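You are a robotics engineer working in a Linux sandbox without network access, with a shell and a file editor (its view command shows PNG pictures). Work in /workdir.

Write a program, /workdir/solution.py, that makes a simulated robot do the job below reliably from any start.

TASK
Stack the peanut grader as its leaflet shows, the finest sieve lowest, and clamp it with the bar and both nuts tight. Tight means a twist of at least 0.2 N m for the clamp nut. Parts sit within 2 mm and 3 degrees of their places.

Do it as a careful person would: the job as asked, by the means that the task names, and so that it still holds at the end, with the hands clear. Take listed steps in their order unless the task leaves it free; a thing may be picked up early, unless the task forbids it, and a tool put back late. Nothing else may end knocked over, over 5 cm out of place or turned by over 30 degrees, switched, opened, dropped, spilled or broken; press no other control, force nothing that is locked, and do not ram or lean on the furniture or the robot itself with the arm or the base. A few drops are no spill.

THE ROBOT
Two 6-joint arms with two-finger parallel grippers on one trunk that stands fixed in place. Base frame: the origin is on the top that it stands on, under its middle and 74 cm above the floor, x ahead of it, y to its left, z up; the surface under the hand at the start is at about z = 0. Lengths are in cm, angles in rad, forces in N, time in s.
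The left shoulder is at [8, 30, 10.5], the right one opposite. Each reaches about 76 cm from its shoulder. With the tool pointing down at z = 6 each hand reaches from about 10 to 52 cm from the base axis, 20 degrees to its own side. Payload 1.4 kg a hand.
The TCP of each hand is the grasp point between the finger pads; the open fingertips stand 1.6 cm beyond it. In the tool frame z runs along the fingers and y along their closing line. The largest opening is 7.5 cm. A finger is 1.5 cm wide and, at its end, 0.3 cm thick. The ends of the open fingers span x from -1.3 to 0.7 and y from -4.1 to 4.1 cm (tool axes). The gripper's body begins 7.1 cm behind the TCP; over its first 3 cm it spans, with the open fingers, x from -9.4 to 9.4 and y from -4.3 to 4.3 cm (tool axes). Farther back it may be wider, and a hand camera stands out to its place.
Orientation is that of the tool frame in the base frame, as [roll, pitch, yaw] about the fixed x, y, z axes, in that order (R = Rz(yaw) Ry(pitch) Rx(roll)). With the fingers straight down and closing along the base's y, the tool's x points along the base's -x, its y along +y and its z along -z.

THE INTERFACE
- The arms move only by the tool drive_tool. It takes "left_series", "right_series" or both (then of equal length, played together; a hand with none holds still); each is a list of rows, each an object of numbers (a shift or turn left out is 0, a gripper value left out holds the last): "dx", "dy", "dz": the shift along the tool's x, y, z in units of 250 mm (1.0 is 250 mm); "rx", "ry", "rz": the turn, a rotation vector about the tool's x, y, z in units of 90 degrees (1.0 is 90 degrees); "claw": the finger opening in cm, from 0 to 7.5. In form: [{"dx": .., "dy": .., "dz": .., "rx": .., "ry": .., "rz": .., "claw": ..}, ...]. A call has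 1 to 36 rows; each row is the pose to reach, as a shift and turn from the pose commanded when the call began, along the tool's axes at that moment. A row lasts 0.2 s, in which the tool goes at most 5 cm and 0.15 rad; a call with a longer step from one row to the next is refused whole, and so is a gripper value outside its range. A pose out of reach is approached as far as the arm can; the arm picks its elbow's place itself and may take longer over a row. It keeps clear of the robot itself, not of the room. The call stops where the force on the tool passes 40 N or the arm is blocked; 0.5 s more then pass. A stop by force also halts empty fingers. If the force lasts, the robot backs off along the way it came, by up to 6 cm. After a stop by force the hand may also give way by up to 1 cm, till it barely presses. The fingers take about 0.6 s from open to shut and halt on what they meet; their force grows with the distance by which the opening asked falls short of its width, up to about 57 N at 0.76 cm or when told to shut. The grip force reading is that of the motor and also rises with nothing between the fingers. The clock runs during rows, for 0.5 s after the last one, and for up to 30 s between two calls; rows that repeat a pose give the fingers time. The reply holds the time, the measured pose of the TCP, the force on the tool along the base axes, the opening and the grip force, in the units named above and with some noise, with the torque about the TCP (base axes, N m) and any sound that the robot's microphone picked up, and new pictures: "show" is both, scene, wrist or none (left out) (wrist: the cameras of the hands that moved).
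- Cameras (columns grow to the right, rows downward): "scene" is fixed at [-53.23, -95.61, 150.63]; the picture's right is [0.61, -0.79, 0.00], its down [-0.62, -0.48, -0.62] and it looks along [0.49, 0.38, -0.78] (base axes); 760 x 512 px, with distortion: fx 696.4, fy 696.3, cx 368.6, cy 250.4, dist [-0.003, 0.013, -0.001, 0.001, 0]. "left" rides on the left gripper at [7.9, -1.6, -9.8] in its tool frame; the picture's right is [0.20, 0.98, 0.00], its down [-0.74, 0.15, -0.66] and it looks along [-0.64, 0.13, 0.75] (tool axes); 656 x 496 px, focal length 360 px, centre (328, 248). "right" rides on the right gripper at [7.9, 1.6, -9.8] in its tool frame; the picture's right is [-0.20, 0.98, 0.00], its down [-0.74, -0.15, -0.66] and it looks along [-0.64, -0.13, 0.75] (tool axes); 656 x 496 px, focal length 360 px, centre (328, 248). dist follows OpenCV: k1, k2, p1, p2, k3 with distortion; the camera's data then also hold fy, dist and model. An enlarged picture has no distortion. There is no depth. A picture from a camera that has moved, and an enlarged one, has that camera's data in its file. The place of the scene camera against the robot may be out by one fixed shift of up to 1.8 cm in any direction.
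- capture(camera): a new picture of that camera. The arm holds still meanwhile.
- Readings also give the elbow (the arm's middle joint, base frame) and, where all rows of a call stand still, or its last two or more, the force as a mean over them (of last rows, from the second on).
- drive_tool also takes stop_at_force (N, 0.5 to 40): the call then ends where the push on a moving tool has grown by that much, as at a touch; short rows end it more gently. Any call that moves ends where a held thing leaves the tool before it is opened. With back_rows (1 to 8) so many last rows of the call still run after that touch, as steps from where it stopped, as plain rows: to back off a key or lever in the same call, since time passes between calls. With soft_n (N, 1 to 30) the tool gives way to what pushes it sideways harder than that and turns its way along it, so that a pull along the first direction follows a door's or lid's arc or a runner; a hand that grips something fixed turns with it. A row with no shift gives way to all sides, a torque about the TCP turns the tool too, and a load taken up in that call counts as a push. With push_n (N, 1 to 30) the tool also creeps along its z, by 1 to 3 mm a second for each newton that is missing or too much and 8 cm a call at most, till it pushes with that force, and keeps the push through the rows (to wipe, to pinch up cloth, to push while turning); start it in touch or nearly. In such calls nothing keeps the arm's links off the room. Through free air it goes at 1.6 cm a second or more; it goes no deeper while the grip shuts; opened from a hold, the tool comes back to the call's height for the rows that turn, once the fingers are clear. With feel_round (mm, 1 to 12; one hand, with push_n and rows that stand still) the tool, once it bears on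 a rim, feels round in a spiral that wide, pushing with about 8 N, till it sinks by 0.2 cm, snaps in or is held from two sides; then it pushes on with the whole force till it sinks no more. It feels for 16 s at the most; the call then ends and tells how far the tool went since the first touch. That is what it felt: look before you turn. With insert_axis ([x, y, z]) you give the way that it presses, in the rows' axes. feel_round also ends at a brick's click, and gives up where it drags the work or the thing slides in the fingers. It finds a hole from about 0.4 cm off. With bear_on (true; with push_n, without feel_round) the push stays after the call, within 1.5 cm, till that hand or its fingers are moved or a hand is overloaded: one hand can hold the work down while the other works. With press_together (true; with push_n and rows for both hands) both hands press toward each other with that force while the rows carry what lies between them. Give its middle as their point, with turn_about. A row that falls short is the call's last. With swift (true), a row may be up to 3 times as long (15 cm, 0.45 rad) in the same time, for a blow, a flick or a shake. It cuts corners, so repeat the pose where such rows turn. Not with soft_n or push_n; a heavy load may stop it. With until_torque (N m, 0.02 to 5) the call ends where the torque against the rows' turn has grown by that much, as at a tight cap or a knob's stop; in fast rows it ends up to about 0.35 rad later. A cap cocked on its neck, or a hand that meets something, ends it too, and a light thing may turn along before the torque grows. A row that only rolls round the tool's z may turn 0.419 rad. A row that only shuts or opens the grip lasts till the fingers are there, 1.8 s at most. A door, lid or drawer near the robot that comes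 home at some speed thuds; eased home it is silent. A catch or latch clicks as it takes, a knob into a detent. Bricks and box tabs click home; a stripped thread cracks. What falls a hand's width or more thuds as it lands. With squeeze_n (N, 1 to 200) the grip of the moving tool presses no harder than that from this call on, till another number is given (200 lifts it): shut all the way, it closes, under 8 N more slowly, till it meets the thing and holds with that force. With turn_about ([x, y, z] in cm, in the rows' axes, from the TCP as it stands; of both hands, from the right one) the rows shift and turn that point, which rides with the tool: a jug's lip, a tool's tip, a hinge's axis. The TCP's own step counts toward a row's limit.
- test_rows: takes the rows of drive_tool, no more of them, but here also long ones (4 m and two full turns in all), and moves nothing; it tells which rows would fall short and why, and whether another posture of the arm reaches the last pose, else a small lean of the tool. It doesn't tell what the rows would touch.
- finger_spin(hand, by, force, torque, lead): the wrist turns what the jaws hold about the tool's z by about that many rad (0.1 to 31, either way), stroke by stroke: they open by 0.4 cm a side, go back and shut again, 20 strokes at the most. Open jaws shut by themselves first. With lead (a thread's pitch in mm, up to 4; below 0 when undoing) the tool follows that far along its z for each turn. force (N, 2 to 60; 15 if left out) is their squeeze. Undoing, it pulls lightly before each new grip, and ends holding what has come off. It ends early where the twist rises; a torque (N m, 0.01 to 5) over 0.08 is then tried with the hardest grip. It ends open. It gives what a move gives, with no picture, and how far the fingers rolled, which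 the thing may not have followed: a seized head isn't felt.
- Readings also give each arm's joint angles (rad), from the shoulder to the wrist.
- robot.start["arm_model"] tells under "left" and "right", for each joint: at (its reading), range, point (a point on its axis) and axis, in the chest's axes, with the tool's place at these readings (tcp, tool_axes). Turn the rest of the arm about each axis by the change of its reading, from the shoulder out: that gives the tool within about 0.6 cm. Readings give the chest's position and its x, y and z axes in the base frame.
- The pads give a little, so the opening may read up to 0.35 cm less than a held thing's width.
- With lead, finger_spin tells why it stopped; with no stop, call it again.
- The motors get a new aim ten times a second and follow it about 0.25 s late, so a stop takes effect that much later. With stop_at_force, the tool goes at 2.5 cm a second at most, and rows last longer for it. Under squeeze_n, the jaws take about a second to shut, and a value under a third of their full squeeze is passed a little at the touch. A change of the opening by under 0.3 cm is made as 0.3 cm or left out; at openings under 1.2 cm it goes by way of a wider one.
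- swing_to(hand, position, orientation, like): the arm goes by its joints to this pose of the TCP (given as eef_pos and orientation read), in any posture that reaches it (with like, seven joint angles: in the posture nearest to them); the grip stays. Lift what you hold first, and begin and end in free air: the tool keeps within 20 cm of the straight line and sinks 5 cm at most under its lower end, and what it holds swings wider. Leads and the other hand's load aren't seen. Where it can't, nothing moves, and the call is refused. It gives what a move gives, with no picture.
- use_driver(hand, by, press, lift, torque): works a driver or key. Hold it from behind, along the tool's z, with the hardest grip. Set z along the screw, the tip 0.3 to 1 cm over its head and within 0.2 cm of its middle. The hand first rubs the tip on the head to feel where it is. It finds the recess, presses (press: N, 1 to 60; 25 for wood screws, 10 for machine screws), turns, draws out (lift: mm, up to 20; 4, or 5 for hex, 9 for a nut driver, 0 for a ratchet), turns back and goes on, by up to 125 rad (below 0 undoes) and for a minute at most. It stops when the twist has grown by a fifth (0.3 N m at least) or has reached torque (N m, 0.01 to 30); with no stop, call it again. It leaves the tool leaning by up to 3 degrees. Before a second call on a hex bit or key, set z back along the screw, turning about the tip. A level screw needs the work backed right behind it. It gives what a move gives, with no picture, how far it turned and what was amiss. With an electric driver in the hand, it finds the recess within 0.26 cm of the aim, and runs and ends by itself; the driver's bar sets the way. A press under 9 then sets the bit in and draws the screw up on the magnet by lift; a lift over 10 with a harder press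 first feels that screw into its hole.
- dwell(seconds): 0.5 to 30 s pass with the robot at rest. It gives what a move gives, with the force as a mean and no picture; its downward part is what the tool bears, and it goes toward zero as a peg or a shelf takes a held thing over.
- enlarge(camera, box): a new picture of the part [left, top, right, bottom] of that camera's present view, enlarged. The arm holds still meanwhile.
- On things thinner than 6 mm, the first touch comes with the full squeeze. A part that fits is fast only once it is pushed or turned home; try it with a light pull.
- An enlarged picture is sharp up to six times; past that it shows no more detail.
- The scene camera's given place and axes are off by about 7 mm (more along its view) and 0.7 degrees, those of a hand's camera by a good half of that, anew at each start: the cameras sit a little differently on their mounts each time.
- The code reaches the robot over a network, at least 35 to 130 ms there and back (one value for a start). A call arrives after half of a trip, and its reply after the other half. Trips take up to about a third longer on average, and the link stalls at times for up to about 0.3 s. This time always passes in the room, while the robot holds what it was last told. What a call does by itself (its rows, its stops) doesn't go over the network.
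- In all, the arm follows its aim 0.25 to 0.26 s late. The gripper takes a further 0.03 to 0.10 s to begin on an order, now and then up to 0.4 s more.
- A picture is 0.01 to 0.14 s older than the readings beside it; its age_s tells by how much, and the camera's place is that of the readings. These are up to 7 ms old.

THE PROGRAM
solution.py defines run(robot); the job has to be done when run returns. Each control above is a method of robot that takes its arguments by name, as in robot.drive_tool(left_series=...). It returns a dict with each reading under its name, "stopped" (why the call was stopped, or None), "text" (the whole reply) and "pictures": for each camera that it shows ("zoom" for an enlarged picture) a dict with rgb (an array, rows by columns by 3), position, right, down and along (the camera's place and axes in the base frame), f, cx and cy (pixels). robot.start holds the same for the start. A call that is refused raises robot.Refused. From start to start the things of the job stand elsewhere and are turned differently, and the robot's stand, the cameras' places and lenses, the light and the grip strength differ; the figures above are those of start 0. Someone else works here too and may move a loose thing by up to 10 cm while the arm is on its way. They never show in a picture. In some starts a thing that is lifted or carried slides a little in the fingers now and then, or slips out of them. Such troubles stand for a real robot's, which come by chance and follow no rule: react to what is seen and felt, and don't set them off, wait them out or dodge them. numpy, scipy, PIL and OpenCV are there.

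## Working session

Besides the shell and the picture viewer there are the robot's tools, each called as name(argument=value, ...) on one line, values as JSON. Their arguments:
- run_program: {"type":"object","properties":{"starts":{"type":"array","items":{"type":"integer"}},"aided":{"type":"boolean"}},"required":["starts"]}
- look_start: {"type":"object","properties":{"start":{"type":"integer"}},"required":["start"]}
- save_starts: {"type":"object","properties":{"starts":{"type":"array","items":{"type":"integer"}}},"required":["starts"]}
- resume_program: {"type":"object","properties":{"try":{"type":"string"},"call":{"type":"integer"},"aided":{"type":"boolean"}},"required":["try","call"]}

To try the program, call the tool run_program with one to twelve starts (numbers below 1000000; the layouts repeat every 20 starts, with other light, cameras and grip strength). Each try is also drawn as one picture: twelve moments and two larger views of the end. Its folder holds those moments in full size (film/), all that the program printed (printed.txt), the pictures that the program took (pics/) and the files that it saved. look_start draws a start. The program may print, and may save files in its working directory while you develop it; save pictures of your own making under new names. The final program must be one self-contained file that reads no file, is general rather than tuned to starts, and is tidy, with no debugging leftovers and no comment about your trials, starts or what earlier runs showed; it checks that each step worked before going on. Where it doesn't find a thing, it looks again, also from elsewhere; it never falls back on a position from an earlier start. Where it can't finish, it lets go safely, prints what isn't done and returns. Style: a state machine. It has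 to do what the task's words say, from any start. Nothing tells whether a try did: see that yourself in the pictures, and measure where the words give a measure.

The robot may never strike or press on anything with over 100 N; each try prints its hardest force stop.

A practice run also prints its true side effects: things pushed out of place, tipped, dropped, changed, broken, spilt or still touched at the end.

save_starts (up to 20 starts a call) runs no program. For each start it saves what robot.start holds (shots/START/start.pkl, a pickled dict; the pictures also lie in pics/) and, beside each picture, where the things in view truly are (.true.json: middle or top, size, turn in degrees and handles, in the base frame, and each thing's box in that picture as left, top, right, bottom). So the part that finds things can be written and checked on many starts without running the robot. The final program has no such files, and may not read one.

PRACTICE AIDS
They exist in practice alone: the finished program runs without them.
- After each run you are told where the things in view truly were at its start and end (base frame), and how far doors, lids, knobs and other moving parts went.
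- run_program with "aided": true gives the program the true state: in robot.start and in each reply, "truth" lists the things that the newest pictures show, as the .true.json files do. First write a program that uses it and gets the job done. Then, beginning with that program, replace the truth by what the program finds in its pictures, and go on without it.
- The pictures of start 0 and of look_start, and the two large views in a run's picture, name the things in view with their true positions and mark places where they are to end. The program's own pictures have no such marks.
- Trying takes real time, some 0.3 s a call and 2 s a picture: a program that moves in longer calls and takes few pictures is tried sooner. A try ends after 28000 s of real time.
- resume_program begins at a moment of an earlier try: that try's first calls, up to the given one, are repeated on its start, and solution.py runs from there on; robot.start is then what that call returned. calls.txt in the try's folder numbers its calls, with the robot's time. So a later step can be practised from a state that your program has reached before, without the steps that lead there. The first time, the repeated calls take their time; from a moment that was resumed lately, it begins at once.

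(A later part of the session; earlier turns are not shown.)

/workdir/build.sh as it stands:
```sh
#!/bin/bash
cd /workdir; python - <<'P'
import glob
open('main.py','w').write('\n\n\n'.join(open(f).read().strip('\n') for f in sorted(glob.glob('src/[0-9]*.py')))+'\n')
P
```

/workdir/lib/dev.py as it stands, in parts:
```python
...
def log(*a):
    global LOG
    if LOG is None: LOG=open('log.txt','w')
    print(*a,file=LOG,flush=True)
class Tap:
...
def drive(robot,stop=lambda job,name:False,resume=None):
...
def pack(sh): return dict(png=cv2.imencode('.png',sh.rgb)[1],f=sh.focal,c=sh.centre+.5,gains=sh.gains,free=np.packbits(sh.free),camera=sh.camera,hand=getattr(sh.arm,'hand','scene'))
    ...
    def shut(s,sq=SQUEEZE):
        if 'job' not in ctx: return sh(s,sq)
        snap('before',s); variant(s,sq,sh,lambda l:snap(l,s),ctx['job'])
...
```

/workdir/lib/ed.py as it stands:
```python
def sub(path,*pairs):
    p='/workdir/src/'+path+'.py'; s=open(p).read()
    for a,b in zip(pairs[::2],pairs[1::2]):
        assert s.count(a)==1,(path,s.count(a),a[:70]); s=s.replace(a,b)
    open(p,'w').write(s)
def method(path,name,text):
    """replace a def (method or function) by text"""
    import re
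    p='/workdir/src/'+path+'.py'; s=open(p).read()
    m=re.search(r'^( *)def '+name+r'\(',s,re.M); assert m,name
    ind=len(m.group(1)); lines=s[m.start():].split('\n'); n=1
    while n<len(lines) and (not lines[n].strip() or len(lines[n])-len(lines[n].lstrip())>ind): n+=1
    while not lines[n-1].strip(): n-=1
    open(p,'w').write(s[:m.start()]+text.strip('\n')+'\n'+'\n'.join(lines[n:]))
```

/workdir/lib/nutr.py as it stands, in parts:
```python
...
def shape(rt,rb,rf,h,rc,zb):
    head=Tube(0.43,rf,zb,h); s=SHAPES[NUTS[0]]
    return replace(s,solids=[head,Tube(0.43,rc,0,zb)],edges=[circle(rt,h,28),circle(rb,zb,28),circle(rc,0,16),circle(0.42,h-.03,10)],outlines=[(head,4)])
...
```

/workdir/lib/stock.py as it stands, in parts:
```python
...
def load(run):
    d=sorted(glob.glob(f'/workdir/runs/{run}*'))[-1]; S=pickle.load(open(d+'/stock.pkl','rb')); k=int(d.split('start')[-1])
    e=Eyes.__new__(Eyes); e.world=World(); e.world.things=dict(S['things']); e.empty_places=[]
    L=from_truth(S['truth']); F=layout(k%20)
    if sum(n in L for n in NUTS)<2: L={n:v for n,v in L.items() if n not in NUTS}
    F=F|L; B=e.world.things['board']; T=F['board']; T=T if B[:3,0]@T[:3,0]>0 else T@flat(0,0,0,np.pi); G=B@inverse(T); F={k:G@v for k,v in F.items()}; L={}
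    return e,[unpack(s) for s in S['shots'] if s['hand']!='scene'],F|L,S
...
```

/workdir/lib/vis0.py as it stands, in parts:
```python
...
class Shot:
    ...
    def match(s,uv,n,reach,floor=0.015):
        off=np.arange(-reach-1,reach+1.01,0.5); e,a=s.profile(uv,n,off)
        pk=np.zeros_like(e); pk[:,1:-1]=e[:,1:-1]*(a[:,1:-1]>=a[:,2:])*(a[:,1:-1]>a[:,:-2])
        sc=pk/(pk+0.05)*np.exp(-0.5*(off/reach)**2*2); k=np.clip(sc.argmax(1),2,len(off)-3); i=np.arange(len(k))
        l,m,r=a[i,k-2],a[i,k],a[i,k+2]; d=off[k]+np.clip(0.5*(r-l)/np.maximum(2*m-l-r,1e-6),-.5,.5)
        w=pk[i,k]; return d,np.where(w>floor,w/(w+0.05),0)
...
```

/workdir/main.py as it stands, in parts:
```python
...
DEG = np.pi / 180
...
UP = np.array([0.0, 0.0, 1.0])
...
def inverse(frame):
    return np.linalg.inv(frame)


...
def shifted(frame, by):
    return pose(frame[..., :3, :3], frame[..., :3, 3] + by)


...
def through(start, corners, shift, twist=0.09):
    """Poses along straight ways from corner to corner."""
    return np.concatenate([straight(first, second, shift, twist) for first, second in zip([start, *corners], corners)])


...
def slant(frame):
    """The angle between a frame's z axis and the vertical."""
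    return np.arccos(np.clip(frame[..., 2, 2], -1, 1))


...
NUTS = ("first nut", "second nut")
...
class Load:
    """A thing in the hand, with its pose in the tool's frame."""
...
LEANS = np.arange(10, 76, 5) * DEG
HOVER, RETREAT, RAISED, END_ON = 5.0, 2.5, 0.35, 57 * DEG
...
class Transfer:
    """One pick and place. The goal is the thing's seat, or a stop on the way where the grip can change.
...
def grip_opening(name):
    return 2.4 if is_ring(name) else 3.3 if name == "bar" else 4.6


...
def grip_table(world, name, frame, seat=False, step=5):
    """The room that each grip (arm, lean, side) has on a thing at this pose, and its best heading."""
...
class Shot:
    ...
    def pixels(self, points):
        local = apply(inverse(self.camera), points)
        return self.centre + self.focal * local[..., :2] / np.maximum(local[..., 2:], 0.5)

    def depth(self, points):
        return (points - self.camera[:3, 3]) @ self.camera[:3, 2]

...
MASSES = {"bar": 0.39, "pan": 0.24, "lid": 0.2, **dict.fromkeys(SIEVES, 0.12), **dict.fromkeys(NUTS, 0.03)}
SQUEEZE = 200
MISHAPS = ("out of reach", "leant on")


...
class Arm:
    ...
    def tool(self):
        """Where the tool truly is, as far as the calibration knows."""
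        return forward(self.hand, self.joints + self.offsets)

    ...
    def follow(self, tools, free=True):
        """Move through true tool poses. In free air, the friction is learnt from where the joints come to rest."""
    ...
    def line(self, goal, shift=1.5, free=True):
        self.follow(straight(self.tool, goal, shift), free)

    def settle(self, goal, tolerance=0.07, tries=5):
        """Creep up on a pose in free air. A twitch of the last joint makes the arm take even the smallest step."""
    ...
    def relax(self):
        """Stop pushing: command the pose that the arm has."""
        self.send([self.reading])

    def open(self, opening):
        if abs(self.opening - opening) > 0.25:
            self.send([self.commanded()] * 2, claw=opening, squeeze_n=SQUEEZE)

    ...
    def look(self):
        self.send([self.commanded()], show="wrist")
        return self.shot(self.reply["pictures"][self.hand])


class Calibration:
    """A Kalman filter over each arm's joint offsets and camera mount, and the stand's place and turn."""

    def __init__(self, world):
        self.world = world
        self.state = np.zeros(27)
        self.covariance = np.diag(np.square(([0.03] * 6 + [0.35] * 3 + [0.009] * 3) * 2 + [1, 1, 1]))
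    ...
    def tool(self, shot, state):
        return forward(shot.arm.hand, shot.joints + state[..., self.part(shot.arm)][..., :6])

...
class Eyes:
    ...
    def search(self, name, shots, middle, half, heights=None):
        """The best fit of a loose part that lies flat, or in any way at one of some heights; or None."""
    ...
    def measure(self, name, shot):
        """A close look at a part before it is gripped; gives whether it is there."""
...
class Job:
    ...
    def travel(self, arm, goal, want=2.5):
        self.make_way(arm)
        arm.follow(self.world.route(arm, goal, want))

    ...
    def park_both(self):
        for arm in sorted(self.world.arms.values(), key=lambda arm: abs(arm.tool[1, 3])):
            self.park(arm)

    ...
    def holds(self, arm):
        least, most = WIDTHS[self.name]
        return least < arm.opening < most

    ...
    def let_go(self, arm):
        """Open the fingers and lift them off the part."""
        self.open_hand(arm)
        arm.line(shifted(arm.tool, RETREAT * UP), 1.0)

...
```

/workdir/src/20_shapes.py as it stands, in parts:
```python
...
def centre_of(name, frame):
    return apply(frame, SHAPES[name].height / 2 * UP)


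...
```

```bash
cd /workdir; cat > lib/nutstat.py <<'EOF'
import sys,re,glob,numpy as np
for d in sorted(sum([glob.glob(f'/workdir/runs/{r}*') for r in sys.argv[1:]],[])):
    try: L=[l.rstrip() for l in open(d+'/log.txt') if ' fit ' not in l]
    except: continue
    lean=hand=None; last=None; out=[]
    for i,l in enumerate(L):
        m=re.match(r'\s+stroke (\w+) lean (\d+)',l)
        if m: hand,lean=m.groups()
        if l.strip().startswith('sight'): last=l
        if l.startswith('start_nut'):
            t=re.search(r'TRUE \[\s*(\S+)\s+(\S+)\s+(\S+)\s*\]',last)
            if not t: continue
            x,y=abs(float(t[1]))-7,float(t[2])
            j=i+1; felt=False
            while j<len(L) and L[j].startswith(' ') and 'TROUBLE' not in L[j]:
                felt|='felt' in L[j]; j+=1
            nxt=L[j].split()[0] if j<len(L) else '-'
            out.append(f"{hand[0]}{lean}:{np.hypot(x,y):.2f}{'F' if felt else ''}{'' if nxt=='release' else '!'}")
    print(d.split('/')[-1],' '.join(out))
EOF
python lib/nutstat.py 04; cat lib/dev.py
```

```text
040_start60 
040_start62 
040_start70 
040_start78 
040_start83 
040_start86 
040_start87 
042_start104 r35:0.10 l35:0.10
042_start105 l45:0.11 r40:0.11
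042_start109 
042_start112 l35:0.13 l75:0.53F! r75:0.62F! r75:0.02
042_start113 l35:0.11 r50:0.10
042_start117 l35:0.04 l50:0.17
042_start126 r45:0.07 l45:0.14
043_start105 
044_start105 
045_start109 r35:0.13
045_start140 r35:0.10F r35:0.06
045_start142 r35:0.14 r35:0.14
045_start143 r35:0.08 r35:0.21
045_start147 r40:0.08 l40:0.02
045_start151 r40:0.20 l35:0.12
045_start154 l40:0.17 r35:0.11
046_start129 r35:0.03 l65:0.91F!
046_start133 l35:0.13 r60:0.24
046_start148 l40:0.02 r45:0.10
046_start150 r45:1.59! r45:1.60! r45:1.64! r45:1.55! r45:1.68! l50:0.21 r40:0.27F! r40:1.77! r40:1.91! r40:2.00! r40:1.91
046_start155 r35:0.12 r35:0.17
046_start156 r35:0.30 l40:0.16
046_start159 l35:0.10 r35:0.10
import sys,time,pickle,copy,traceback; sys.path.insert(0,'/workdir'); sys.path.insert(0,'/workdir/lib')
import main as m; from main import *
from feas import from_truth
np.set_printoptions(precision=2,suppress=True,linewidth=200)
STD=('t:','stops so far','left_','right_','chest','head pan','right joints allow','left joints allow')
LOG=None
def log(*a):
    global LOG
    if LOG is None: LOG=open('log.txt','w')
    print(*a,file=LOG,flush=True)
class Tap:
    def __init__(s,robot): s.r=robot; s.n=0; s.start=robot.start; s.Refused=robot.Refused; s.truth=robot.start.get('truth'); s.t=0
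    def __getattr__(s,k):
        f=getattr(s.r,k)
        def g(**a):
            r=f(**a); s.n+=1; x=[l for l in r['text'].split('\n') if not l.startswith(STD) and l.strip() and 'picture' not in l]; s.truth=r.pop('truth',None) or s.truth; s.t=r.get('t',s.t)
            if k not in('capture','enlarge') and (x or r['stopped']): log(f'      [{s.n} {k}]',r['stopped'],' | '.join(x)[:300])
            return r
        return g
SHOTS=[]
def extra(shot):
    a=getattr(shot,'arm',None)
    return a and dict(command=None if a.hand not in a.commands else joints_for(a.hand,a.commands[a.hand]),reply={k:v for k,v in a.reply.items() if k.startswith(a.hand)},mount=a.mount,given=a.given_mount,offsets=a.offsets,load=a.load and (a.load.name,a.load.frame))
def install(tap):
    init=Shot.__init__
    def shot_init(s,p,c,g):
        init(s,p,c,g); s.id=len(SHOTS); s.call=tap.n; s.truth=tap.truth; SHOTS.append(None)
    Shot.__init__=shot_init
    loc=m.locate
    def locate_(shot,scene,names,cov,frame=None,shapes=SHAPES,rough=False):
        f=loc(shot,scene,names,cov,frame,shapes,rough); f.shot=shot.id
        if SHOTS[shot.id] is None:
            SHOTS[shot.id]=1; pickle.dump(dict(jpg=cv2.imencode('.png',shot.rgb)[1],f=shot.focal,c=shot.centre+.5,gains=shot.gains,free=np.packbits(shot.free),hand=getattr(getattr(shot,'arm',None),'hand','scene'),truth=shot.truth,call=shot.call,joints=getattr(shot,'joints',None),extra=extra(shot)),open(f's{shot.id}.pkl','wb'))
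        pickle.dump((shot.id,shot.camera,dict(scene),list(names),cov,frame,None if shapes is SHAPES else shapes,copy.copy(f)),open('fits.pkl','ab')); locate_.n+=1
        log(f'        fit {locate_.n-1} s{shot.id} {names[0]}{"+" if len(names)>1 else ""} ev {f.evidence:.2f} cl {f.closeness:.2f} m {f.matched:.2f} seen {f.seen:.2f} step {f.step[:3]} {f.step[3:]/DEG}')
        return f
    locate_.n=0; m.locate=locate_
def errors(job,tap,names=None):
    if not tap.truth: return ''
    L=from_truth(tap.start['truth'])|from_truth(tap.truth) if not job.world.built else from_truth(tap.truth); out=[]
    L|={k:v for k,v in from_truth(tap.start['truth']).items() if k in NUTS and not job.world.built}
    for n,T in job.world.things.items():
        if names and n not in names: continue
        c=[L[k] for k in (NUTS if n in NUTS else [n]) if k in L]
        if c:
            e=min((T[:3,3]-x[:3,3] for x in c),key=norm); out.append(f'{n} {e}')
    return ' '.join(out)
def true_rel(tap,name):
    """true pose of a part in the true stand's axes"""
    if not tap.truth: return ''
    L=from_truth(tap.truth)
    c=[k for k in (NUTS if name in NUTS else [name]) if k in L]
    if 'stand' in L: tap.stand=L['stand']
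    if not c or not hasattr(tap,'stand'): return ''
    k=max(c,key=lambda k:L[k][2,3]); return f'TRUE {apply(inverse(tap.stand),L[k][:3,3])} tilt {slant(L[k])/DEG:.0f}'
def snapshot(job):
    w=job.world
    return dict(things=dict(w.things),built=list(w.built),state=job.eyes.calibration.state.copy(),cov=job.eyes.calibration.covariance.copy(),scene=job.eyes.scene_camera,sg=job.eyes.scene_gains,
      arms={h:dict(extra_lags=a.extra_lags.copy(),command=a.commands.get(h),load=a.load,gains=a.gains,given_mount=a.given_mount) for h,a in w.arms.items()},tight=list(job.tight),stops=dict(job.stops),name=job.name,pictures=job.robot.start['pictures'])
MOVES=[]; T0=time.time()
def instrument(tap,stop=None):
    def wrapm(cls,n,post):
        f=getattr(cls,n)
        def g(s,*a,**k):
            r=f(s,*a,**k); post(s,r,*a); return r
        g.__name__=n; setattr(cls,n,g)
    wrapm(Job,'sight',lambda s,r:log(f'    sight [{tap.n}] {r[:3]} {r[3:]/DEG} load {s.plan.arm.load.frame[:3,3]} F {s.plan.arm.reply[s.plan.arm.hand+"_wrist_force"]} {true_rel(tap,s.name)}'))
    wrapm(Eyes,'placed',lambda s,r,n,*a:log(f'    placed [{tap.n}] {n}',None if r is None else f'{r[:3,3]} tilt {slant(r)/DEG:.1f}',true_rel(tap,n)))
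    wrapm(Arm,'shut',lambda s,r,*a:log(f'    shut [{tap.n}] {s.opening}'))
    pt=m.plan_transfer
    def pt_(*a,f=pt):
        p=f(*a); log(f'    plan {p.name} {p.arm.hand} lean {p.lean/DEG:.0f} side {p.side} pick {p.heading/DEG:.0f} place {to_params(p.goal@p.hold)[3:5]/DEG} final {p.final} goal {p.goal[:3,3]} slant {slant(p.goal)/DEG:.0f}'); return p
    m.plan_transfer=pt_; pr=m.plan_righting; m.plan_righting=lambda *a:pt_(*a,f=pr)
    bs=m.best_stroke
    def bs_(*a):
        r=bs(*a); log(f'    stroke {r.arm.hand} lean {r.lean/DEG:.0f} {r.first/DEG:.0f}..{r.last/DEG:.0f} merit {r.merit:.1f}'); return r
    m.best_stroke=bs_
    ro=World.route
    def ro_(s,arm,goal,want):
        try: return ro(s,arm,goal,want)
        except Trouble:
            pickle.dump((s.things,s.built,{h:(a.tool,a.offsets,a.mount,a.opening,a.load) for h,a in s.arms.items()},arm.hand,goal,want),open(f'route{tap.n}.pkl','wb')); raise
    World.route=ro_
    fo=Arm.follow
    def fo_(s,t,free=True):
        fo(s,t,free)
        if not free and len(t)<=3 and s.opening<2.9 and s.load is None: log(f'    piece [{tap.n}] twist {s.twist} F {s.reply[s.hand+"_wrist_force"]} grip {s.reply[s.hand+"_grasp_force"]} lag {offset(s.tool,t[-1])[:3]} {offset(s.tool,t[-1])[5]/DEG:.1f}')
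    Arm.follow=fo_
    wrapm(Arm,'feel_round',lambda s,r,*a:log(f'    felt [{tap.n}] t={tap.t:.0f}'))
    rl=Arm.relax
    def rl_(s):
        log(f'    relax [{tap.n}] twist {s.twist} F {s.reply[s.hand+"_wrist_force"]} grip {s.reply[s.hand+"_grasp_force"]}'); rl(s)
    Arm.relax=rl_
    wrapm(Job,'take_nut',lambda s,r:log(f'    idle {s.spin.idles} drift {s.spin.drift}'))
    sd=Arm.send; se=Arm.settle
    def sd_(s,c,*a,**k):
        q0=s.joints; sd(s,c,*a,**k); MOVES.append((tap.n,s.hand,q0,joints_for(s.hand,np.asarray(c)),s.joints,getattr(s,'aim',None)))
    def se_(s,goal,*a):
        s.aim=joints_for(s.hand,goal)-s.offsets; n=tap.n; e0=offset(s.tool,goal); se(s,goal,*a); s.aim=None; e=offset(s.tool,goal)
        log(f'        settle {tap.n-n} calls {e0[:3]} -> {e[:3]} {e[3:]/DEG}')
    Arm.send=sd_; Arm.settle=se_
def drive(robot,stop=lambda job,name:False,resume=None):
    tap=Tap(robot)
    if resume: tap.start=dict(robot.start,pictures=pickle.load(open(resume,'rb')).get('pictures') or pickle.load(open('/workdir/shots/19/start.pkl','rb'))['pictures'])
    install(tap); instrument(tap); job=Job(tap); st=job.lift_hands; seq=[]
    if resume:
        S=pickle.load(open(resume,'rb')); w=job.world; w.things=S['things']; w.built=S['built']; job.tight=S['tight']; c=job.eyes.calibration; c.state=S['state']; c.covariance=S['cov']
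        job.eyes.scene_camera=S['scene']; job.calibrated=True; job.eyes.scene_gains=S['sg']
        for h,a in w.arms.items(): a.__dict__.update(S['arms'][h])
        for n in ['stand']+w.built:
            T=w.things[n]; w.things[n]=flat(*T[:2,3],BOARD_TOP+PLATE_TOP+NESTING*STACK.index(n) if n in STACK else T[2,3],bearing(T[:3,0]))
        c.publish(); st=job.choose
    try:
      while st is not None:
        nm=st.__name__
        if nm=='choose': pickle.dump(snapshot(job),open(f'snap{tap.n}.pkl','wb'))
        if stop(job,nm): break
        log(f'{nm} {job.name} [{tap.n}] t={tap.t:.0f} cpu={time.process_time():.0f} real={time.time()-T0:.0f}'); seq.append((nm,job.name))
        try: st=st()
        except (Trouble,tap.Refused) as e:
            log('  TROUBLE',e); print(f'[{tap.n}] {nm}: {e}'); job.trouble,st=e,job.recover
        if nm in('take_stock','survey'): log('  ',errors(job,tap,None if nm=='take_stock' else ['stand','board']),'MISSING',[n for n in PARTS if n not in job.world.things])
    except Exception: traceback.print_exc(file=sys.stdout); log(traceback.format_exc())
    pickle.dump(MOVES,open('moves.pkl','wb'))
    if tap.truth:
        tap.capture(camera='scene'); L=from_truth(tap.truth)
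        if 'stand' in L: print('END',' '.join(f"{n[:3]} {apply(inverse(L['stand']),L[n][:3,3])+[0,0,.05]}" for n in PARTS if n in L))
    print('built',len(job.world.built),'tight',len(job.tight),'setbacks',job.setbacks,'calls',tap.n,'t',tap.t,f'cpu {time.process_time():.0f}')
    return job
def quick_nuts():
    tn=Job.turn_nut
    def turn_nut(s):
        if s.spin.count<2: return tn(s)
        arm=s.spin.stroke.arm; s.see_nut(arm); s.tight.append(s.name); arm.line(shifted(arm.tool,2.5*UP)); return s.choose
    Job.turn_nut=turn_nut
def pack(sh): return dict(png=cv2.imencode('.png',sh.rgb)[1],f=sh.focal,c=sh.centre+.5,gains=sh.gains,free=np.packbits(sh.free),camera=sh.camera,hand=getattr(sh.arm,'hand','scene'))
def stock_dump():
    """stop after take_stock and save all that it works on"""
    sp=Eyes.spot; keep={}
    def spot(s,name,shots,*a):
        if not keep:
            s.robot.capture(camera='scene'); keep['x']=1
            pickle.dump(dict(shots=[pack(x) for x in shots],small=pack(s.overview(1)),things=dict(s.world.things),truth=s.robot.truth,arms={h:(a.tool,a.offsets,a.mount) for h,a in s.world.arms.items()}),open('stock.pkl','wb'))
        return sp(s,name,shots,*a)
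    Eyes.spot=spot
def which(robot):
    """the snapshot that belongs to the moment this run was resumed from"""
    import glob,re
    t=robot.start.get('t',0)
    if t<1: return None
    here={h:np.array(robot.start[h+'_eef_pos']) for h in SIDE}; best=(9,None)
    for f in glob.glob('/workdir/runs/0[3-9]*/log.txt')+glob.glob('/workdir/runs/1*/log.txt'):
        for n,tt in re.findall(r'^choose .*\[(\d+)\] t=(\d+)',open(f).read(),re.M):
            if abs(int(tt)-t)<1.1:
                p=f.replace('log.txt',f'snap{n}.pkl'); S=pickle.load(open(p,'rb'))
                d=sum(norm(S['arms'][h]['command'][:3,3]-here[h]) for h in SIDE if S['arms'][h]['command'] is not None)
                best=min(best,(d,p))
    print('resume',best); return best[1]
def force_find():
    """after the first stop of the bar on the knob, pretend that it was not seen"""
    rl=Job.release; done=[]
    def release(s):
        r=rl(s)
        if s.name=='bar' and not s.plan.final and s.plan.goal[2,3]>9 and not done: done.append(1); return s.find
        return r
    Job.release=release
def bias_bar(b):
    """spoil the lengthwise estimate of the bar over the studs"""
    st=Job.seat_tool
    def seat_tool(s,stand):
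        return st(s,stand@flat(b,0,0) if s.name=='bar' and s.plan.final else stand)
    Job.seat_tool=seat_tool
def watch_strokes(limit=14,split=True):
    """enlarged scene pictures of the stack at each stage of a stroke"""
    ctx={}
    def snap(label):
        job=ctx.get('job')
        if job is None: return
        if 'box' not in ctx:
            whole=job.robot.start['pictures']['scene']; p=Shot(whole,job.eyes.scene_camera,job.eyes.scene_gains).pixels(job.world.things['stand'][:3,3][None]+[0,0,10])[0]
            ctx['box']=np.r_[p-[76,51],p+[76,51]].tolist(); ctx['n']=0
        r=job.robot.enlarge(camera='scene',box=ctx['box']); a=ctx['arm']
        cv2.imwrite(f"w{ctx['n']:03d}.png",r['pictures']['zoom']['rgb'][...,::-1])
        L=from_truth(job.robot.truth); 
        log(f"  W {ctx['n']} {label} tool {a.tool[:3,3]} F {a.reply[a.hand+'_wrist_force']} T {a.reply[a.hand+'_wrist_torque']} "+' '.join(f"{n[:3]} {L[n][:3,3]}" for n in ('stand','lid','bar') if n in L))
        pickle.dump((ctx['n'],label,a.tool,a.commands.get(a.hand),a.reading,job.robot.truth,job.spin and job.spin.nut),open('watch.pkl','ab')); ctx['n']+=1
    def wrap_(n):
        f=getattr(Arm,n)
        def g(s,*a,**k):
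            ctx['arm']=s
            if n=='follow' and split and ctx.get('job') and k.get('free')==False and len(a[0])>8 and ctx['job'].spin.count%2==0:
                for part in np.array_split(np.asarray(a[0]),4): f(s,part,**k); snap('part')
                return
            r=f(s,*a,**k); snap(n); return r
        setattr(Arm,n,g)
    for n in('shut','follow','relax','open'): wrap_(n)
    tn=Job.turn_nut
    def turn_nut(s):
        if s.spin.count>=limit: return None
        ctx['job']=s; ctx['arm']=s.spin.stroke.arm; snap('start'); return tn(s)
    Job.turn_nut=turn_nut
def watch_shuts(limit,variant):
    """enlarged scene pictures before and after each shut of a stroke"""
    ctx={}
    def snap(label,a):
        job=ctx['job']
        if 'box' not in ctx:
            whole=job.robot.start['pictures']['scene']; p=Shot(whole,job.eyes.scene_camera,job.eyes.scene_gains).pixels(job.world.things['stand'][:3,3][None]+[0,0,10])[0]
            ctx['box']=np.r_[p-[76,51],p+[76,51]].tolist(); ctx['n']=0
        r=job.robot.enlarge(camera='scene',box=ctx['box'])
        cv2.imwrite(f"w{ctx['n']:03d}.png",r['pictures']['zoom']['rgb'][...,::-1])
        last=ctx.get('tool',a.tool); ctx['tool']=a.tool; d=offset(np.eye(4),inverse(last)@a.tool)
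        log(f"  W {ctx['n']} {label} t {job.robot.t:.1f} moved(tool axes) {d[:3]} {d[3:]/DEG} open {a.opening} grip {a.reply[a.hand+'_grasp_force']} F {a.reply[a.hand+'_wrist_force']}")
        pickle.dump((ctx['n'],label),open('watch.pkl','ab')); ctx['n']+=1
    sh=Arm.shut
    def shut(s,sq=SQUEEZE):
        if 'job' not in ctx: return sh(s,sq)
        snap('before',s); variant(s,sq,sh,lambda l:snap(l,s),ctx['job'])
    Arm.shut=shut
    tn=Job.turn_nut
    def turn_nut(s):
        if s.spin.count>=limit: return None
        ctx['job']=s; return tn(s)
    Job.turn_nut=turn_nut
def is_layout(robot,k):
    from feas import layout
    return bool(robot.start.get('truth')) and norm(from_truth(robot.start['truth'])['stand'][:2,3]-layout(k)['stand'][:2,3])<0.3
def force_resurvey():
    ca=Job.calibrate; done=[]
    def calibrate(s):
        r=ca(s)
        if not done: done.append(1); s.calibrated=False; raise Trouble('forced')
        return r
    Job.calibrate=calibrate
```

```bash
cd /workdir; cat dev_driver.py; cat src/30_world.py | sed -n 1,171p; sed -n 325,337p src/80_job.py
```

```text
import sys; sys.path.insert(0,'/workdir/lib')
from dev import *
def run(robot):
    drive(robot,lambda job,name: job.troubles>8 or time.time()-T0>5400 or sum(job.setbacks.values())>16,which(robot))
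# ---------------------------------------------------------------------------------------------------
# What stands where, and how the hands get about in it

ROOMY = 4.0
CLUTTER = BOARD_TOP + RING_HEIGHT
CEILING = 58.0
MAST = [Tube(0, 6.0, 0, 9), Tube(0, 4.0, 0, 80)]
ARM_FOOT = [Box(4.5, 10.0, 0, 1.2)]
ARM_COLUMN = [Tube(0, 6.8, 0, 16)]
LEAFLET = [Box(23.0, 1.0, 0, 33.0)]
LEAFLET_SLOPE = 33 * DEG
WORK_MIDDLE, WORK_HALF = np.array([33.0, -7.0]), np.array([27.0, 56.0])
UNKNOWN = [Box(14.0, 70.0, 0, BOARD_TOP + POST_TOP)]


@dataclass
class Load:
    """A thing in the hand, with its pose in the tool's frame."""
    name: str
    frame: np.ndarray
    measured: bool = False


@dataclass
class World:
    arms: dict = field(default_factory=dict)
    things: dict = field(default_factory=dict)
    built: list = field(default_factory=list)
    empty_places: list = field(default_factory=list)

    def supposing(self, name, frame):
        """The world as it would be with a thing in another pose or, without one, gone."""
        things = {other: at for other, at in (self.things | {name: frame}).items() if at is not None}
        return replace(self, things=things)

    def leaflet(self):
        """The frame of the leaflet, were it to stand right behind the board."""
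        board = self.things["board"]
        along = wrap(bearing(board[:3, 0]) + np.pi / 2, np.pi) - np.pi / 2
        return flat(*board[:2, 3], 0, along) @ pose(turn(0, -LEAFLET_SLOPE), [0, BOARD_HALF[1] + 1, 0])

    def is_open(self, name, frames):
        """Whether a part can lie in these poses: not in another thing's place, and not where a close look showed none."""
        shape, centres = SHAPES[name], centre_of(name, frames)
        along, behind, _ = np.moveaxis(apply(inverse(self.leaflet()), centres), -1, 0)
        free = (centres[..., 2] > -1) & ((behind < -2.8) | (np.abs(along) > LEAFLET[0].half_x))
        known = [(other, centre_of(other, at)) for other, at in self.things.items() if other != name]
        for other, centre in known + self.empty_places:
            if SHAPES[other].height == shape.height and other in PARTS:
                free &= norm(centres - centre) > min(2.2, 0.45 * shape.radius + 0.9)
        for other, _ in known:
            solids, at = SHAPES[other].solids, self.things[other]
            on_top = (centres[..., 2] > at[2, 3] + shape.height / 2 + 0.5) | (other == "board")
            aside = distance(solids, at, centres * [1, 1, 0] + (at[2, 3] + 0.3) * UP) > 0.5 * shape.radius * shape.round
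            free &= (on_top | aside) & (distance(solids, at, centres) > -0.3)
        return free

    def sinking(self, name):
        """How far a thing seems to be sunk into the board or the table, which is an error of sight."""
        balls = SHAPES[name].balls
        points = apply(self.things[name], balls[:, :3])
        ground = BOARD_TOP * (edge_gap(self.things["board"], points) > 0.5)
        return max(0.0, (ground + balls[:, 3] - points[:, 2]).max())

    def bearers(self, frame):
        """The stand and what is stacked on it, if the pose lies on them."""
        stand = self.things["stand"]
        if frame[2, 3] < stand[2, 3] + 1 or norm(frame[:2, 3] - stand[:2, 3]) > 10:
            return set()
        return {name for name, at in self.things.items()
                if name != "board" and at[2, 3] < frame[2, 3] and norm(at[:2, 3] - stand[:2, 3]) < 2}

    def obstacles(self, arm):
        """Name, solids, frame, radius and height of all that this arm must keep off."""
        for name, frame in self.things.items():
            shape = SHAPES[name]
            yield name, shape.solids, frame, shape.radius, shape.height + shape.radius * slant(frame)
        yield "mast", MAST, np.eye(4), 6, 80
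        for other in self.arms.values():
            base = arm_base(other.hand) * [1, 1, 0]
            yield "foot", ARM_FOOT, flat(*base), 11, 1.2
            way = (other.tool[:3, 3] - base) * [1, 1, 0]
            if other is arm:
                yield "column", ARM_COLUMN, flat(*base), 7, 16
            else:
                half = norm(way) / 2 + 8
                yield "arm", [Box(half, 7.0, 0, 55)], flat(*(base + way / 2), bearing(way)), half + 4, 55
        if "board" in self.things:
            yield "leaflet", LEAFLET, self.leaflet(), 32, 30
        else:
            yield "unknown", UNKNOWN, flat(40, 0, 0), 75, 22

    def clearance(self, arm, tools, opening, load=None, touch=None, floor=0.0):
        """How far the arm and its load stay from everything and from its joints' limits, up to ROOMY.

        With touch (the things that the fingers are meant to meet), the fingers may also come near the table.
        """
        tools = np.asarray(tools)
        joints = joints_for(arm.hand, tools.reshape(-1, 4, 4))
        result = np.minimum(ROOMY, joint_room(joints - arm.offsets))
        live = np.flatnonzero(result > -8)
        fingers, body = finger_balls(opening), body_balls(arm.hand, opening)
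        balls = [fingers, body]
        if load is not None:
            carried = SHAPES[load.name].balls
            balls.append(np.column_stack([apply(load.frame, carried[:, :3]), carried[:, 3]]))
        balls = np.vstack(balls)
        links, link_sizes = link_balls(skeleton(arm.hand, joints[live])[1])
        points = np.concatenate([apply(tools.reshape(-1, 4, 4)[live], balls[:, :3]), links], 1)
        sizes = np.r_[balls[:, 3], link_sizes]
        is_finger, is_link = np.arange(len(sizes)) < len(fingers), np.arange(len(sizes)) >= len(balls)
        to_floor = np.where(is_finger & (touch is not None), 8.0, 1.0)
        x, y, bottom = points[..., 0], points[..., 1], points[..., 2] - sizes
        middle = self.things["board"][1, 3] if "board" in self.things else np.nan
        walls = np.min([np.fmax(middle + 60, 42) - y, y - np.fmin(middle - 70, -42), CEILING - points[..., 2]], axis=0)
        gaps = np.minimum((bottom - floor * ~is_link) * to_floor, walls - sizes)
        for name, solids, frame, radius, height in self.obstacles(arm):
            if load is not None and name == load.name:
                continue
            reach = radius + ROOMY + sizes
            if name in ("column", "foot"):
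                reach[is_link] = 0
            elif touch is not None and name in touch:
                reach[is_finger] = 0
            near = np.nonzero((bottom < frame[2, 3] + height + ROOMY) & (np.abs(x - frame[0, 3]) < reach)
                              & (np.abs(y - frame[1, 3]) < reach))
            gap = distance(solids, frame, points[near]) - sizes[near[1]]
            gaps[near] = np.minimum(gaps[near], gap * to_floor[near[1]] if name == "board" else gap)
        camera = points[:, len(fingers) + len(body) - 1, None]
        own = (norm(camera - links[:, :8]) - link_sizes[:8]).min(1, initial=99) - 2.5
        result[live] = np.minimum(result[live], np.minimum(gaps.min(1), own))
        return result.reshape(tools.shape[:-2])

    def route(self, arm, goal, want):
        """A way for the tool to the goal, short and, with a load, low, with the room wanted or as near to it as can be."""
        ends = np.array([to_params(arm.tool), to_params(goal)])
        scale = np.array([1, 1, 1, 13, 15, 15])

        def trace(vias, count):
            corners = np.concatenate([np.tile(ends[0], (len(vias), 1, 1)), vias, np.tile(ends[1], (len(vias), 1, 1))], 1)
            marks = np.cumsum(np.pad(norm(np.diff(corners, axis=1) * scale) + 1e-6, ((0, 0), (1, 0))), 1)
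            along = marks[:, -1:] * np.linspace(0, 1, count + 1)
            shares = np.clip((along[..., None] - marks[:, None, :-1]) / np.diff(marks)[:, None], 0, 1)
            return ends[0] + shares @ np.diff(corners, axis=1), along

        def judge(vias, count, want):
            params, along = trace(vias, count)
            room = self.clearance(arm, from_params(params), arm.opening, arm.load, floor=CLUTTER + 0.8 - want)
            need = np.minimum(want, np.minimum(room[:, :1] + 0.3 * along, room[:, -1:] + 0.3 * (along[:, -1:] - along)))
            lack = np.maximum(need - room, 0)
            cost = along[:, -1] * (1 + 30 * (lack ** 2).mean(1)) + 30 * lack.max(1)
            return cost + (0 if arm.load is None else 2 * params[..., 2].mean(1)), lack.max(1), along[:, -1]

        thirds = ends[0] + np.array([[1 / 3], [2 / 3]]) * (ends[1] - ends[0])
        back = np.array([np.r_[-tool[:3, 2], 0, 0, 0] for tool in (arm.tool, goal)])
        vias = np.array([thirds] + [ends + [0, 0, rise, 0, 0.02 * rise, 0] for rise in (3, 6, 10, 15)]
                        + [ends + 3 * back, ends + 8 * back])
        jitter = np.array([6, 6, 5, 0.3, 0.15, 0.03])
        length = norm((ends[1] - ends[0]) * scale)
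        for attempt in range(30):
            count, wanted = int(length / 2.5) + 8, max(1.1, want - 0.12 * max(0, attempt - 3))
            cost, _, lengths = judge(vias, count, wanted)
            order = np.argsort(cost)[:10]
            best, length = vias[order[:1]], lengths[order[0]]
            if attempt not in (1, 2) and judge(best, 3 * count, wanted)[1][0] < 0.25 + 0.015 * attempt:
                return from_params(trace(best, int(length / 2.2) + 1)[0][0, 1:])
            noise = RANDOM.normal(size=(130, 2, 6)) * jitter * RANDOM.choice([0.25, 0.6, 1.3, 2.2], (130, 1, 1))
            vias = np.concatenate([vias[order], vias[RANDOM.choice(order, 130)] + noise])
        raise Trouble(f"the {arm.hand} hand finds no free way")


    @staticmethod
    def astray(error):
        """How far at most the bar's holes are from the studs, given the step that would take it to its goal."""
        return norm([norm(error[:2]), POST_X * error[5]]) + 0.4 * min(norm(error[:2]), POST_X * abs(error[5]))

    def align(self):
        """Hover just above the goal till the picture shows the part square over it, or the bar beside it."""
        arm, name = self.plan.arm, self.name
        on_studs = self.plan.final and name not in STACK
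        hover, tolerance = (self.gap() + 0.45) * UP, 0.08 if on_studs else 0.12
        if on_studs and name == "bar":
            hover, tolerance = (self.gap() + BAR_HOVER) * UP + beside(arm.hand, self.target), 0.3
        for attempt in range(7):
```

```bash
cd /workdir; PYTHONPATH=lib python - <<'EOF'
from ed import *
sub('60_arm','''        return self.shot(self.reply["pictures"][self.hand])
''','''        return self.shot(self.reply["pictures"][self.hand])

    def close_up(self, shot, point):
        """An enlarged picture of what lies round a point in the shot that was just taken."""
        size = np.array(shot.free.shape[::-1])
        half = size * np.clip(CLOSE_UP * shot.focal / size[1] / shot.depth(point), 1 / 12, 1 / 2)
        middle = np.clip(shot.pixels(point), half, size - half)
        return self.shot(self.robot.enlarge(camera=self.hand, box=np.r_[middle - half, middle + half].tolist())["pictures"]["zoom"])
''','''SQUEEZE = 200
''','''SQUEEZE = 200
CLOSE_UP = 2.0
''')
EOF
./build.sh; cat > solution.py <<'EOF'
import sys; sys.path.insert(0,'/workdir/lib')
from dev import *
def run(robot):
    job=drive(robot,lambda job,name: name=='choose')
    tap=job.robot; w=job.world; out=[]
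    def rec(label,arm,name,frame):
        shot=arm.look(); t1=tap.truth; z=arm.close_up(shot,centre_of(name,frame))
        out.append(dict(label=label,hand=arm.hand,name=name,frame=frame,shot=pack(shot),zoom=pack(z),t1=t1,t2=tap.truth,tool=arm.tool,mount=arm.mount,opening=arm.opening,things=dict(w.things),load=arm.load and arm.load.frame))
        pickle.dump(out,open('zoom.pkl','wb')); return shot
    for name,lean in zip(NUTS*3,(45,35,25,50,40,45)):
      try:
        job.name=name
        if name not in w.things or slant(w.things[name])>0.3: continue
        job.park_both()
        rooms,best=grip_table(w,name,w.things[name]); k=np.abs(LEANS-lean*DEG).argmin()
        while rooms[:,k,0].max()<0.5 and k>0: k-=1
        a=rooms[:,k,0].argmax(); arm=list(w.arms.values())[a]
        job.plan=Transfer(name,arm,LEANS[k],0.0,best[a,k,0],np.eye(4),np.eye(4),False)
        arm.open(grip_opening(name)); job.travel(arm,shifted(job.grip(),HOVER*UP))
        job.eyes.measure(name,rec(f'hover {LEANS[k]/DEG:.0f}',arm,name,w.things[name]))
        above=shifted(job.grip(),3.2*UP); arm.line(above); arm.settle(above,0.15,2)
        job.eyes.measure(name,rec(f'above {LEANS[k]/DEG:.0f}',arm,name,w.things[name]))
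        grip=job.grip(); arm.follow(through(arm.tool,shifted(grip,np.outer([2.4,0.3,0],UP)),0.8)); arm.shut(30)
        if not job.holds(arm): print('missed'); job.let_go(arm); continue
        place=w.things.pop(name); arm.load=Load(name,inverse(grip)@place)
        arm.line(shifted(arm.tool,3*UP)); rec(f'held {LEANS[k]/DEG:.0f}',arm,name,arm.tool@arm.load.frame)
        arm.line(shifted(arm.tool,6*UP)); rec(f'high {LEANS[k]/DEG:.0f}',arm,name,arm.tool@arm.load.frame)
        arm.line(shifted(grip,2*UP)); arm.line(shifted(grip,-0.2*UP),0.6,free=False); arm.relax(); job.let_go(arm)
      except Trouble as e: print(name,lean,e); job.let_go(job.plan.arm)
EOF
```

```text
(no output)
```

run_program(starts=[150,112,140,147], aided=true)

```text
start 150: the program ran to its end; ended at 352 s after 188 calls; force stops 0; side effects: none; picture: runs/047_start150/film.png
truly, at the start (base frame, cm): grader stand middle [43.9, 0.8, 11.4], turned -84.0 degrees; catch pan middle [24.1, -17.2, 2.9], turned 56.0 degrees; blue sieve middle [50.0, 29.8, 2.9], turned 145.0 degrees; green sieve middle [48.7, -34.6, 2.9], turned -105.0 degrees; yellow sieve middle [19.9, 16.8, 2.9], turned -63.0 degrees; red sieve middle [30.9, 39.1, 2.7], turned -109.0 degrees; grader lid middle [26.0, -37.4, 2.6], turned -13.0 degrees; clamp bar middle [26.2, 0.8, 1.8], turned -36.0 degrees; clamp nut middle [35.6, 16.3, 1.9], turned -125.0 degrees; clamp nut middle [47.6, -13.1, 1.9], turned 146.0 degrees; peanut grader board middle [35.0, 0.0, 0.6], turned -91.0 degrees; peanut grader leaflet middle [64.2, 0.0, 13.3], turned -90.0 degrees
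truly, at the end (base frame, cm): grader stand middle [43.9, 0.8, 11.4], turned -84.0 degrees; catch pan middle [24.1, -17.2, 2.9], turned 56.0 degrees; blue sieve middle [50.0, 29.8, 2.9], turned 145.0 degrees; green sieve middle [48.7, -34.6, 2.9], turned -105.0 degrees; yellow sieve middle [19.9, 16.8, 2.9], turned -63.0 degrees; red sieve middle [30.9, 39.1, 2.7], turned -109.0 degrees; grader lid middle [28.7, -30.7, 2.6], turned 2.0 degrees; clamp bar middle [26.2, 0.8, 1.8], turned -36.0 degrees; clamp nut middle [35.4, 16.3, 1.9], turned -122.0 degrees; clamp nut middle [48.0, -13.3, 1.9], turned 146.0 degrees; peanut grader board middle [35.0, 0.0, 0.6], turned -91.0 degrees; peanut grader leaflet middle [64.2, 0.0, 13.3], turned -90.0 degrees
END pan [ 15.83 -21.57  -0.  ] blu [-28.2   9.1  -0. ] gre [35.71  1.07 -0.  ] yel [-18.42 -22.2   -0.  ] red [-39.45  -8.93  -0.2 ] lid [ 29.74 -18.41   0.  ] bar [ -1.85 -17.6    0.  ] fir [-16.28  -6.63  -0.  ] sec [14.21  2.23 -0.  ]
built 0 tight 0 setbacks {} calls 60 t 148.9 cpu 29

start 112: the program crashed; ended at 347 s after 172 calls; force stops 0; side effects: none; picture: runs/047_start112/film.png
truly, at the start (base frame, cm): grader stand middle [41.5, 6.8, 11.4], turned -177.0 degrees; catch pan middle [29.3, -19.5, 2.9], turned 16.0 degrees; blue sieve middle [47.6, 31.2, 2.9], turned 30.0 degrees; green sieve middle [46.9, -33.5, 2.9], turned -17.0 degrees; yellow sieve middle [23.0, 16.7, 2.9], turned -2.0 degrees; red sieve middle [25.2, 30.0, 2.9], turned -54.0 degrees; grader lid middle [28.8, -41.4, 2.2], turned 118.0 degrees; clamp bar middle [15.6, -0.4, 0.6], turned -99.0 degrees; clamp nut middle [34.3, 18.1, 1.9], turned -33.0 degrees; clamp nut middle [44.5, -23.0, 1.9], turned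 -146.0 degrees; peanut grader board middle [35.6, -0.8, 0.6], turned -90.0 degrees; peanut grader leaflet middle [64.4, -9.6, 13.3], turned -90.0 degrees
truly, at the end (base frame, cm): grader stand middle [41.5, 6.8, 11.4], turned -177.0 degrees; catch pan middle [29.3, -19.5, 2.9], turned 16.0 degrees; blue sieve middle [47.6, 31.2, 2.9], turned 30.0 degrees; green sieve middle [46.9, -33.5, 2.9], turned -17.0 degrees; yellow sieve middle [23.0, 16.7, 2.9], turned -2.0 degrees; red sieve middle [26.3, 30.0, 2.9], turned -57.0 degrees; grader lid middle [28.8, -41.4, 2.2], turned 118.0 degrees; clamp bar middle [15.6, -0.4, 0.6], turned -99.0 degrees; clamp nut middle [40.2, 19.6, 1.9], turned -39.0 degrees; peanut grader leaflet middle [64.4, -9.6, 13.3], turned -90.0 degrees; peanut grader board middle [35.6, -0.8, 0.6], turned -90.0 degrees
END pan [13.56 25.63 -0.  ] blu [ -7.37 -24.05  -0.  ] gre [-3.28 40.53 -0.  ] yel [ 17.96 -10.85  -0.  ] red [ 15.06 -24.02  -0.  ] lid [15.21 47.47 -0.4 ] bar [26.24  5.83 -1.2 ] fir [  6.6  -11.66  -0.  ] sec [-1.44 29.92 -0.  ]
built 0 tight 0 setbacks {} calls 59 t 160.9 cpu 28
second nut 50 right arm: stopped in row 6 (right hand): the held thing left the tool; the commanded pose is now the measured one
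missed
second nut 45 the right hand does not reach that far
Traceback (most recent call last):
  File "solution.py", line 24, in run
    if not job.holds(arm): print('missed'); job.let_go(arm); continue
                                            ~~~~~~~~~~^^^^^
  File "/workdir/main.py", line 2320, in let_go
    arm.line(shifted(arm.tool, RETREAT * UP), 1.0)
    ~~~~~~~~^^^^^^^^^^^^^^^^^^^^^^^^^^^^^^^^^^^^^^
  File "/workdir/main.py", line 1418, in line
    self.follow(straight(self.tool, goal, shift), free)
    ~~~~~~~~~~~^^^^^^^^^^^^^^^^^^^^^^^^^^^^^^^^^^^^^^^^
  File "/workdir/lib/dev.py", line 86, in fo_
    fo(s,t,free)
    ~~^^^^^^^^^^
  File "/workdir/main.py", line 1401, in follow
    raise Trouble(f"the {self.hand} hand does not reach that far")
main.Trouble: the right hand does not reach that far

During handling of the above exception, another exception occurred:

Traceback (most recent call last):
  File "solution.py", line 29, in run
    except Trouble as e: print(name,lean,e); job.let_go(job.plan.arm)
                                             ~~~~~~~~~~^^^^^^^^^^^^^^
  File "/workdir/main.py", line 2320, in let_go
    arm.line(shifted(arm.tool, RETREAT * UP), 1.0)
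    ~~~~~~~~^^^^^^^^^^^^^^^^^^^^^^^^^^^^^^^^^^^^^^
  File "/workdir/main.py", line 1418, in line
    self.follow(straight(self.tool, goal, shift), free)
    ~~~~~~~~~~~^^^^^^^^^^^^^^^^^^^^^^^^^^^^^^^^^^^^^^^^
  File "/workdir/lib/dev.py", line 86, in fo_
    fo(s,t,free)
    ~~^^^^^^^^^^
  File "/workdir/main.py", line 1401, in follow
    raise Trouble(f"the {self.hand} hand does not reach that far")
main.Trouble: the right hand does not reach that far

start 140: the program ran to its end; ended at 338 s after 186 calls; force stops 0; side effects: none; picture: runs/047_start140/film.png
truly, at the start (base frame, cm): grader stand middle [35.7, -25.7, 11.4], turned -91.0 degrees; catch pan middle [26.8, -42.5, 2.9], turned -91.0 degrees; blue sieve middle [47.1, 1.8, 2.9], turned -96.0 degrees; green sieve middle [42.5, -58.5, 2.9], turned 142.0 degrees; yellow sieve middle [27.4, -8.5, 2.9], turned -91.0 degrees; red sieve middle [30.2, 4.9, 2.9], turned -91.0 degrees; grader lid middle [25.9, -58.3, 2.6], turned 142.0 degrees; clamp bar middle [23.1, -25.5, 1.8], turned -91.0 degrees; clamp nut middle [19.5, 1.8, 1.9], turned 116.0 degrees; clamp nut middle [35.3, -40.9, 1.9], turned -165.0 degrees; peanut grader board middle [35.6, -25.7, 0.6], turned -91.0 degrees; peanut grader leaflet middle [64.2, -30.0, 13.3], turned -90.0 degrees
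truly, at the end (base frame, cm): grader stand middle [35.7, -25.7, 11.4], turned -91.0 degrees; catch pan middle [24.8, -47.7, 2.9], turned -91.0 degrees; blue sieve middle [47.1, 1.8, 2.9], turned -96.0 degrees; green sieve middle [42.5, -58.5, 2.9], turned 142.0 degrees; yellow sieve middle [27.4, -8.5, 2.9], turned -91.0 degrees; red sieve middle [30.2, 4.9, 2.9], turned -91.0 degrees; grader lid middle [25.9, -58.3, 2.6], turned 142.0 degrees; clamp bar middle [23.1, -25.5, 1.8], turned -91.0 degrees; clamp nut middle [19.7, 1.8, 1.9], turned 118.0 degrees; clamp nut middle [35.6, -40.9, 1.9], turned -165.0 degrees; peanut grader board middle [35.6, -25.7, 0.6], turned -91.0 degrees
END pan [ 22.19 -10.51  -0.  ] blu [-27.69  10.92  -0.  ] gre [32.68  7.37 -0.  ] yel [-17.05  -8.6   -0.  ] red [-30.5   -6.03  -0.  ] lid [32.77 -9.23  0.  ] bar [  0.02 -12.6    0.  ] fir [-27.21 -16.68  -0.  ] sec [15.2  -0.13 -0.  ]
built 0 tight 0 setbacks {} calls 59 t 137.2 cpu 36

start 147: the program ran to its end; ended at 368 s after 191 calls; force stops 0; side effects: none; picture: runs/047_start147/film.png
truly, at the start (base frame, cm): grader stand middle [42.0, 1.1, 11.4], turned -91.0 degrees; catch pan middle [25.1, -18.6, 2.9], turned -180.0 degrees; blue sieve middle [43.7, 40.1, 2.9], turned -104.0 degrees; green sieve middle [37.4, -18.1, 2.9], turned -178.0 degrees; yellow sieve middle [20.0, 18.2, 2.9], turned 118.0 degrees; red sieve middle [21.3, 35.8, 2.9], turned -91.0 degrees; grader lid middle [26.7, -33.1, 2.5], turned -151.0 degrees; clamp bar middle [24.4, -0.3, 1.8], turned 46.0 degrees; clamp nut middle [34.6, 16.2, 1.9], turned 0.0 degrees; clamp nut middle [46.8, -17.8, 1.9], turned 178.0 degrees; peanut grader board middle [33.4, 5.3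, 0.6], turned -92.0 degrees; peanut grader leaflet middle [63.9, 7.2, 13.3], turned -91.0 degrees
truly, at the end (base frame, cm): grader stand middle [42.0, 1.1, 11.4], turned -91.0 degrees; catch pan middle [25.1, -18.6, 2.9], turned -180.0 degrees; blue sieve middle [43.7, 40.1, 2.9], turned -104.0 degrees; green sieve middle [37.4, -18.1, 2.9], turned -178.0 degrees; yellow sieve middle [20.0, 18.2, 2.9], turned 118.0 degrees; red sieve middle [21.3, 35.8, 2.9], turned -91.0 degrees; grader lid middle [26.7, -33.1, 2.5], turned -151.0 degrees; clamp bar middle [24.4, -0.3, 1.8], turned 46.0 degrees; clamp nut middle [34.5, 16.3, 1.9], turned 1.0 degrees; clamp nut middle [46.6, -17.4, 1.9], turned 178.0 degrees; peanut grader board middle [33.4, 5.3, 0.6], turned -92.0 degrees; peanut grader leaflet middle [63.9, 7.2, 13.3], turned -91.0 degrees
END pan [ 19.99 -16.55  -0.  ] blu [-39.02   1.02  -0.  ] gre [19.28 -4.26 -0.  ] yel [-16.71 -22.3   -0.  ] red [-34.33 -21.3   -0.  ] lid [ 34.46 -14.7   -0.1 ] bar [  1.71 -17.57   0.  ] fir [-14.97  -7.66  -0.  ]
built 0 tight 0 setbacks {} calls 59 t 143.0 cpu 27
```

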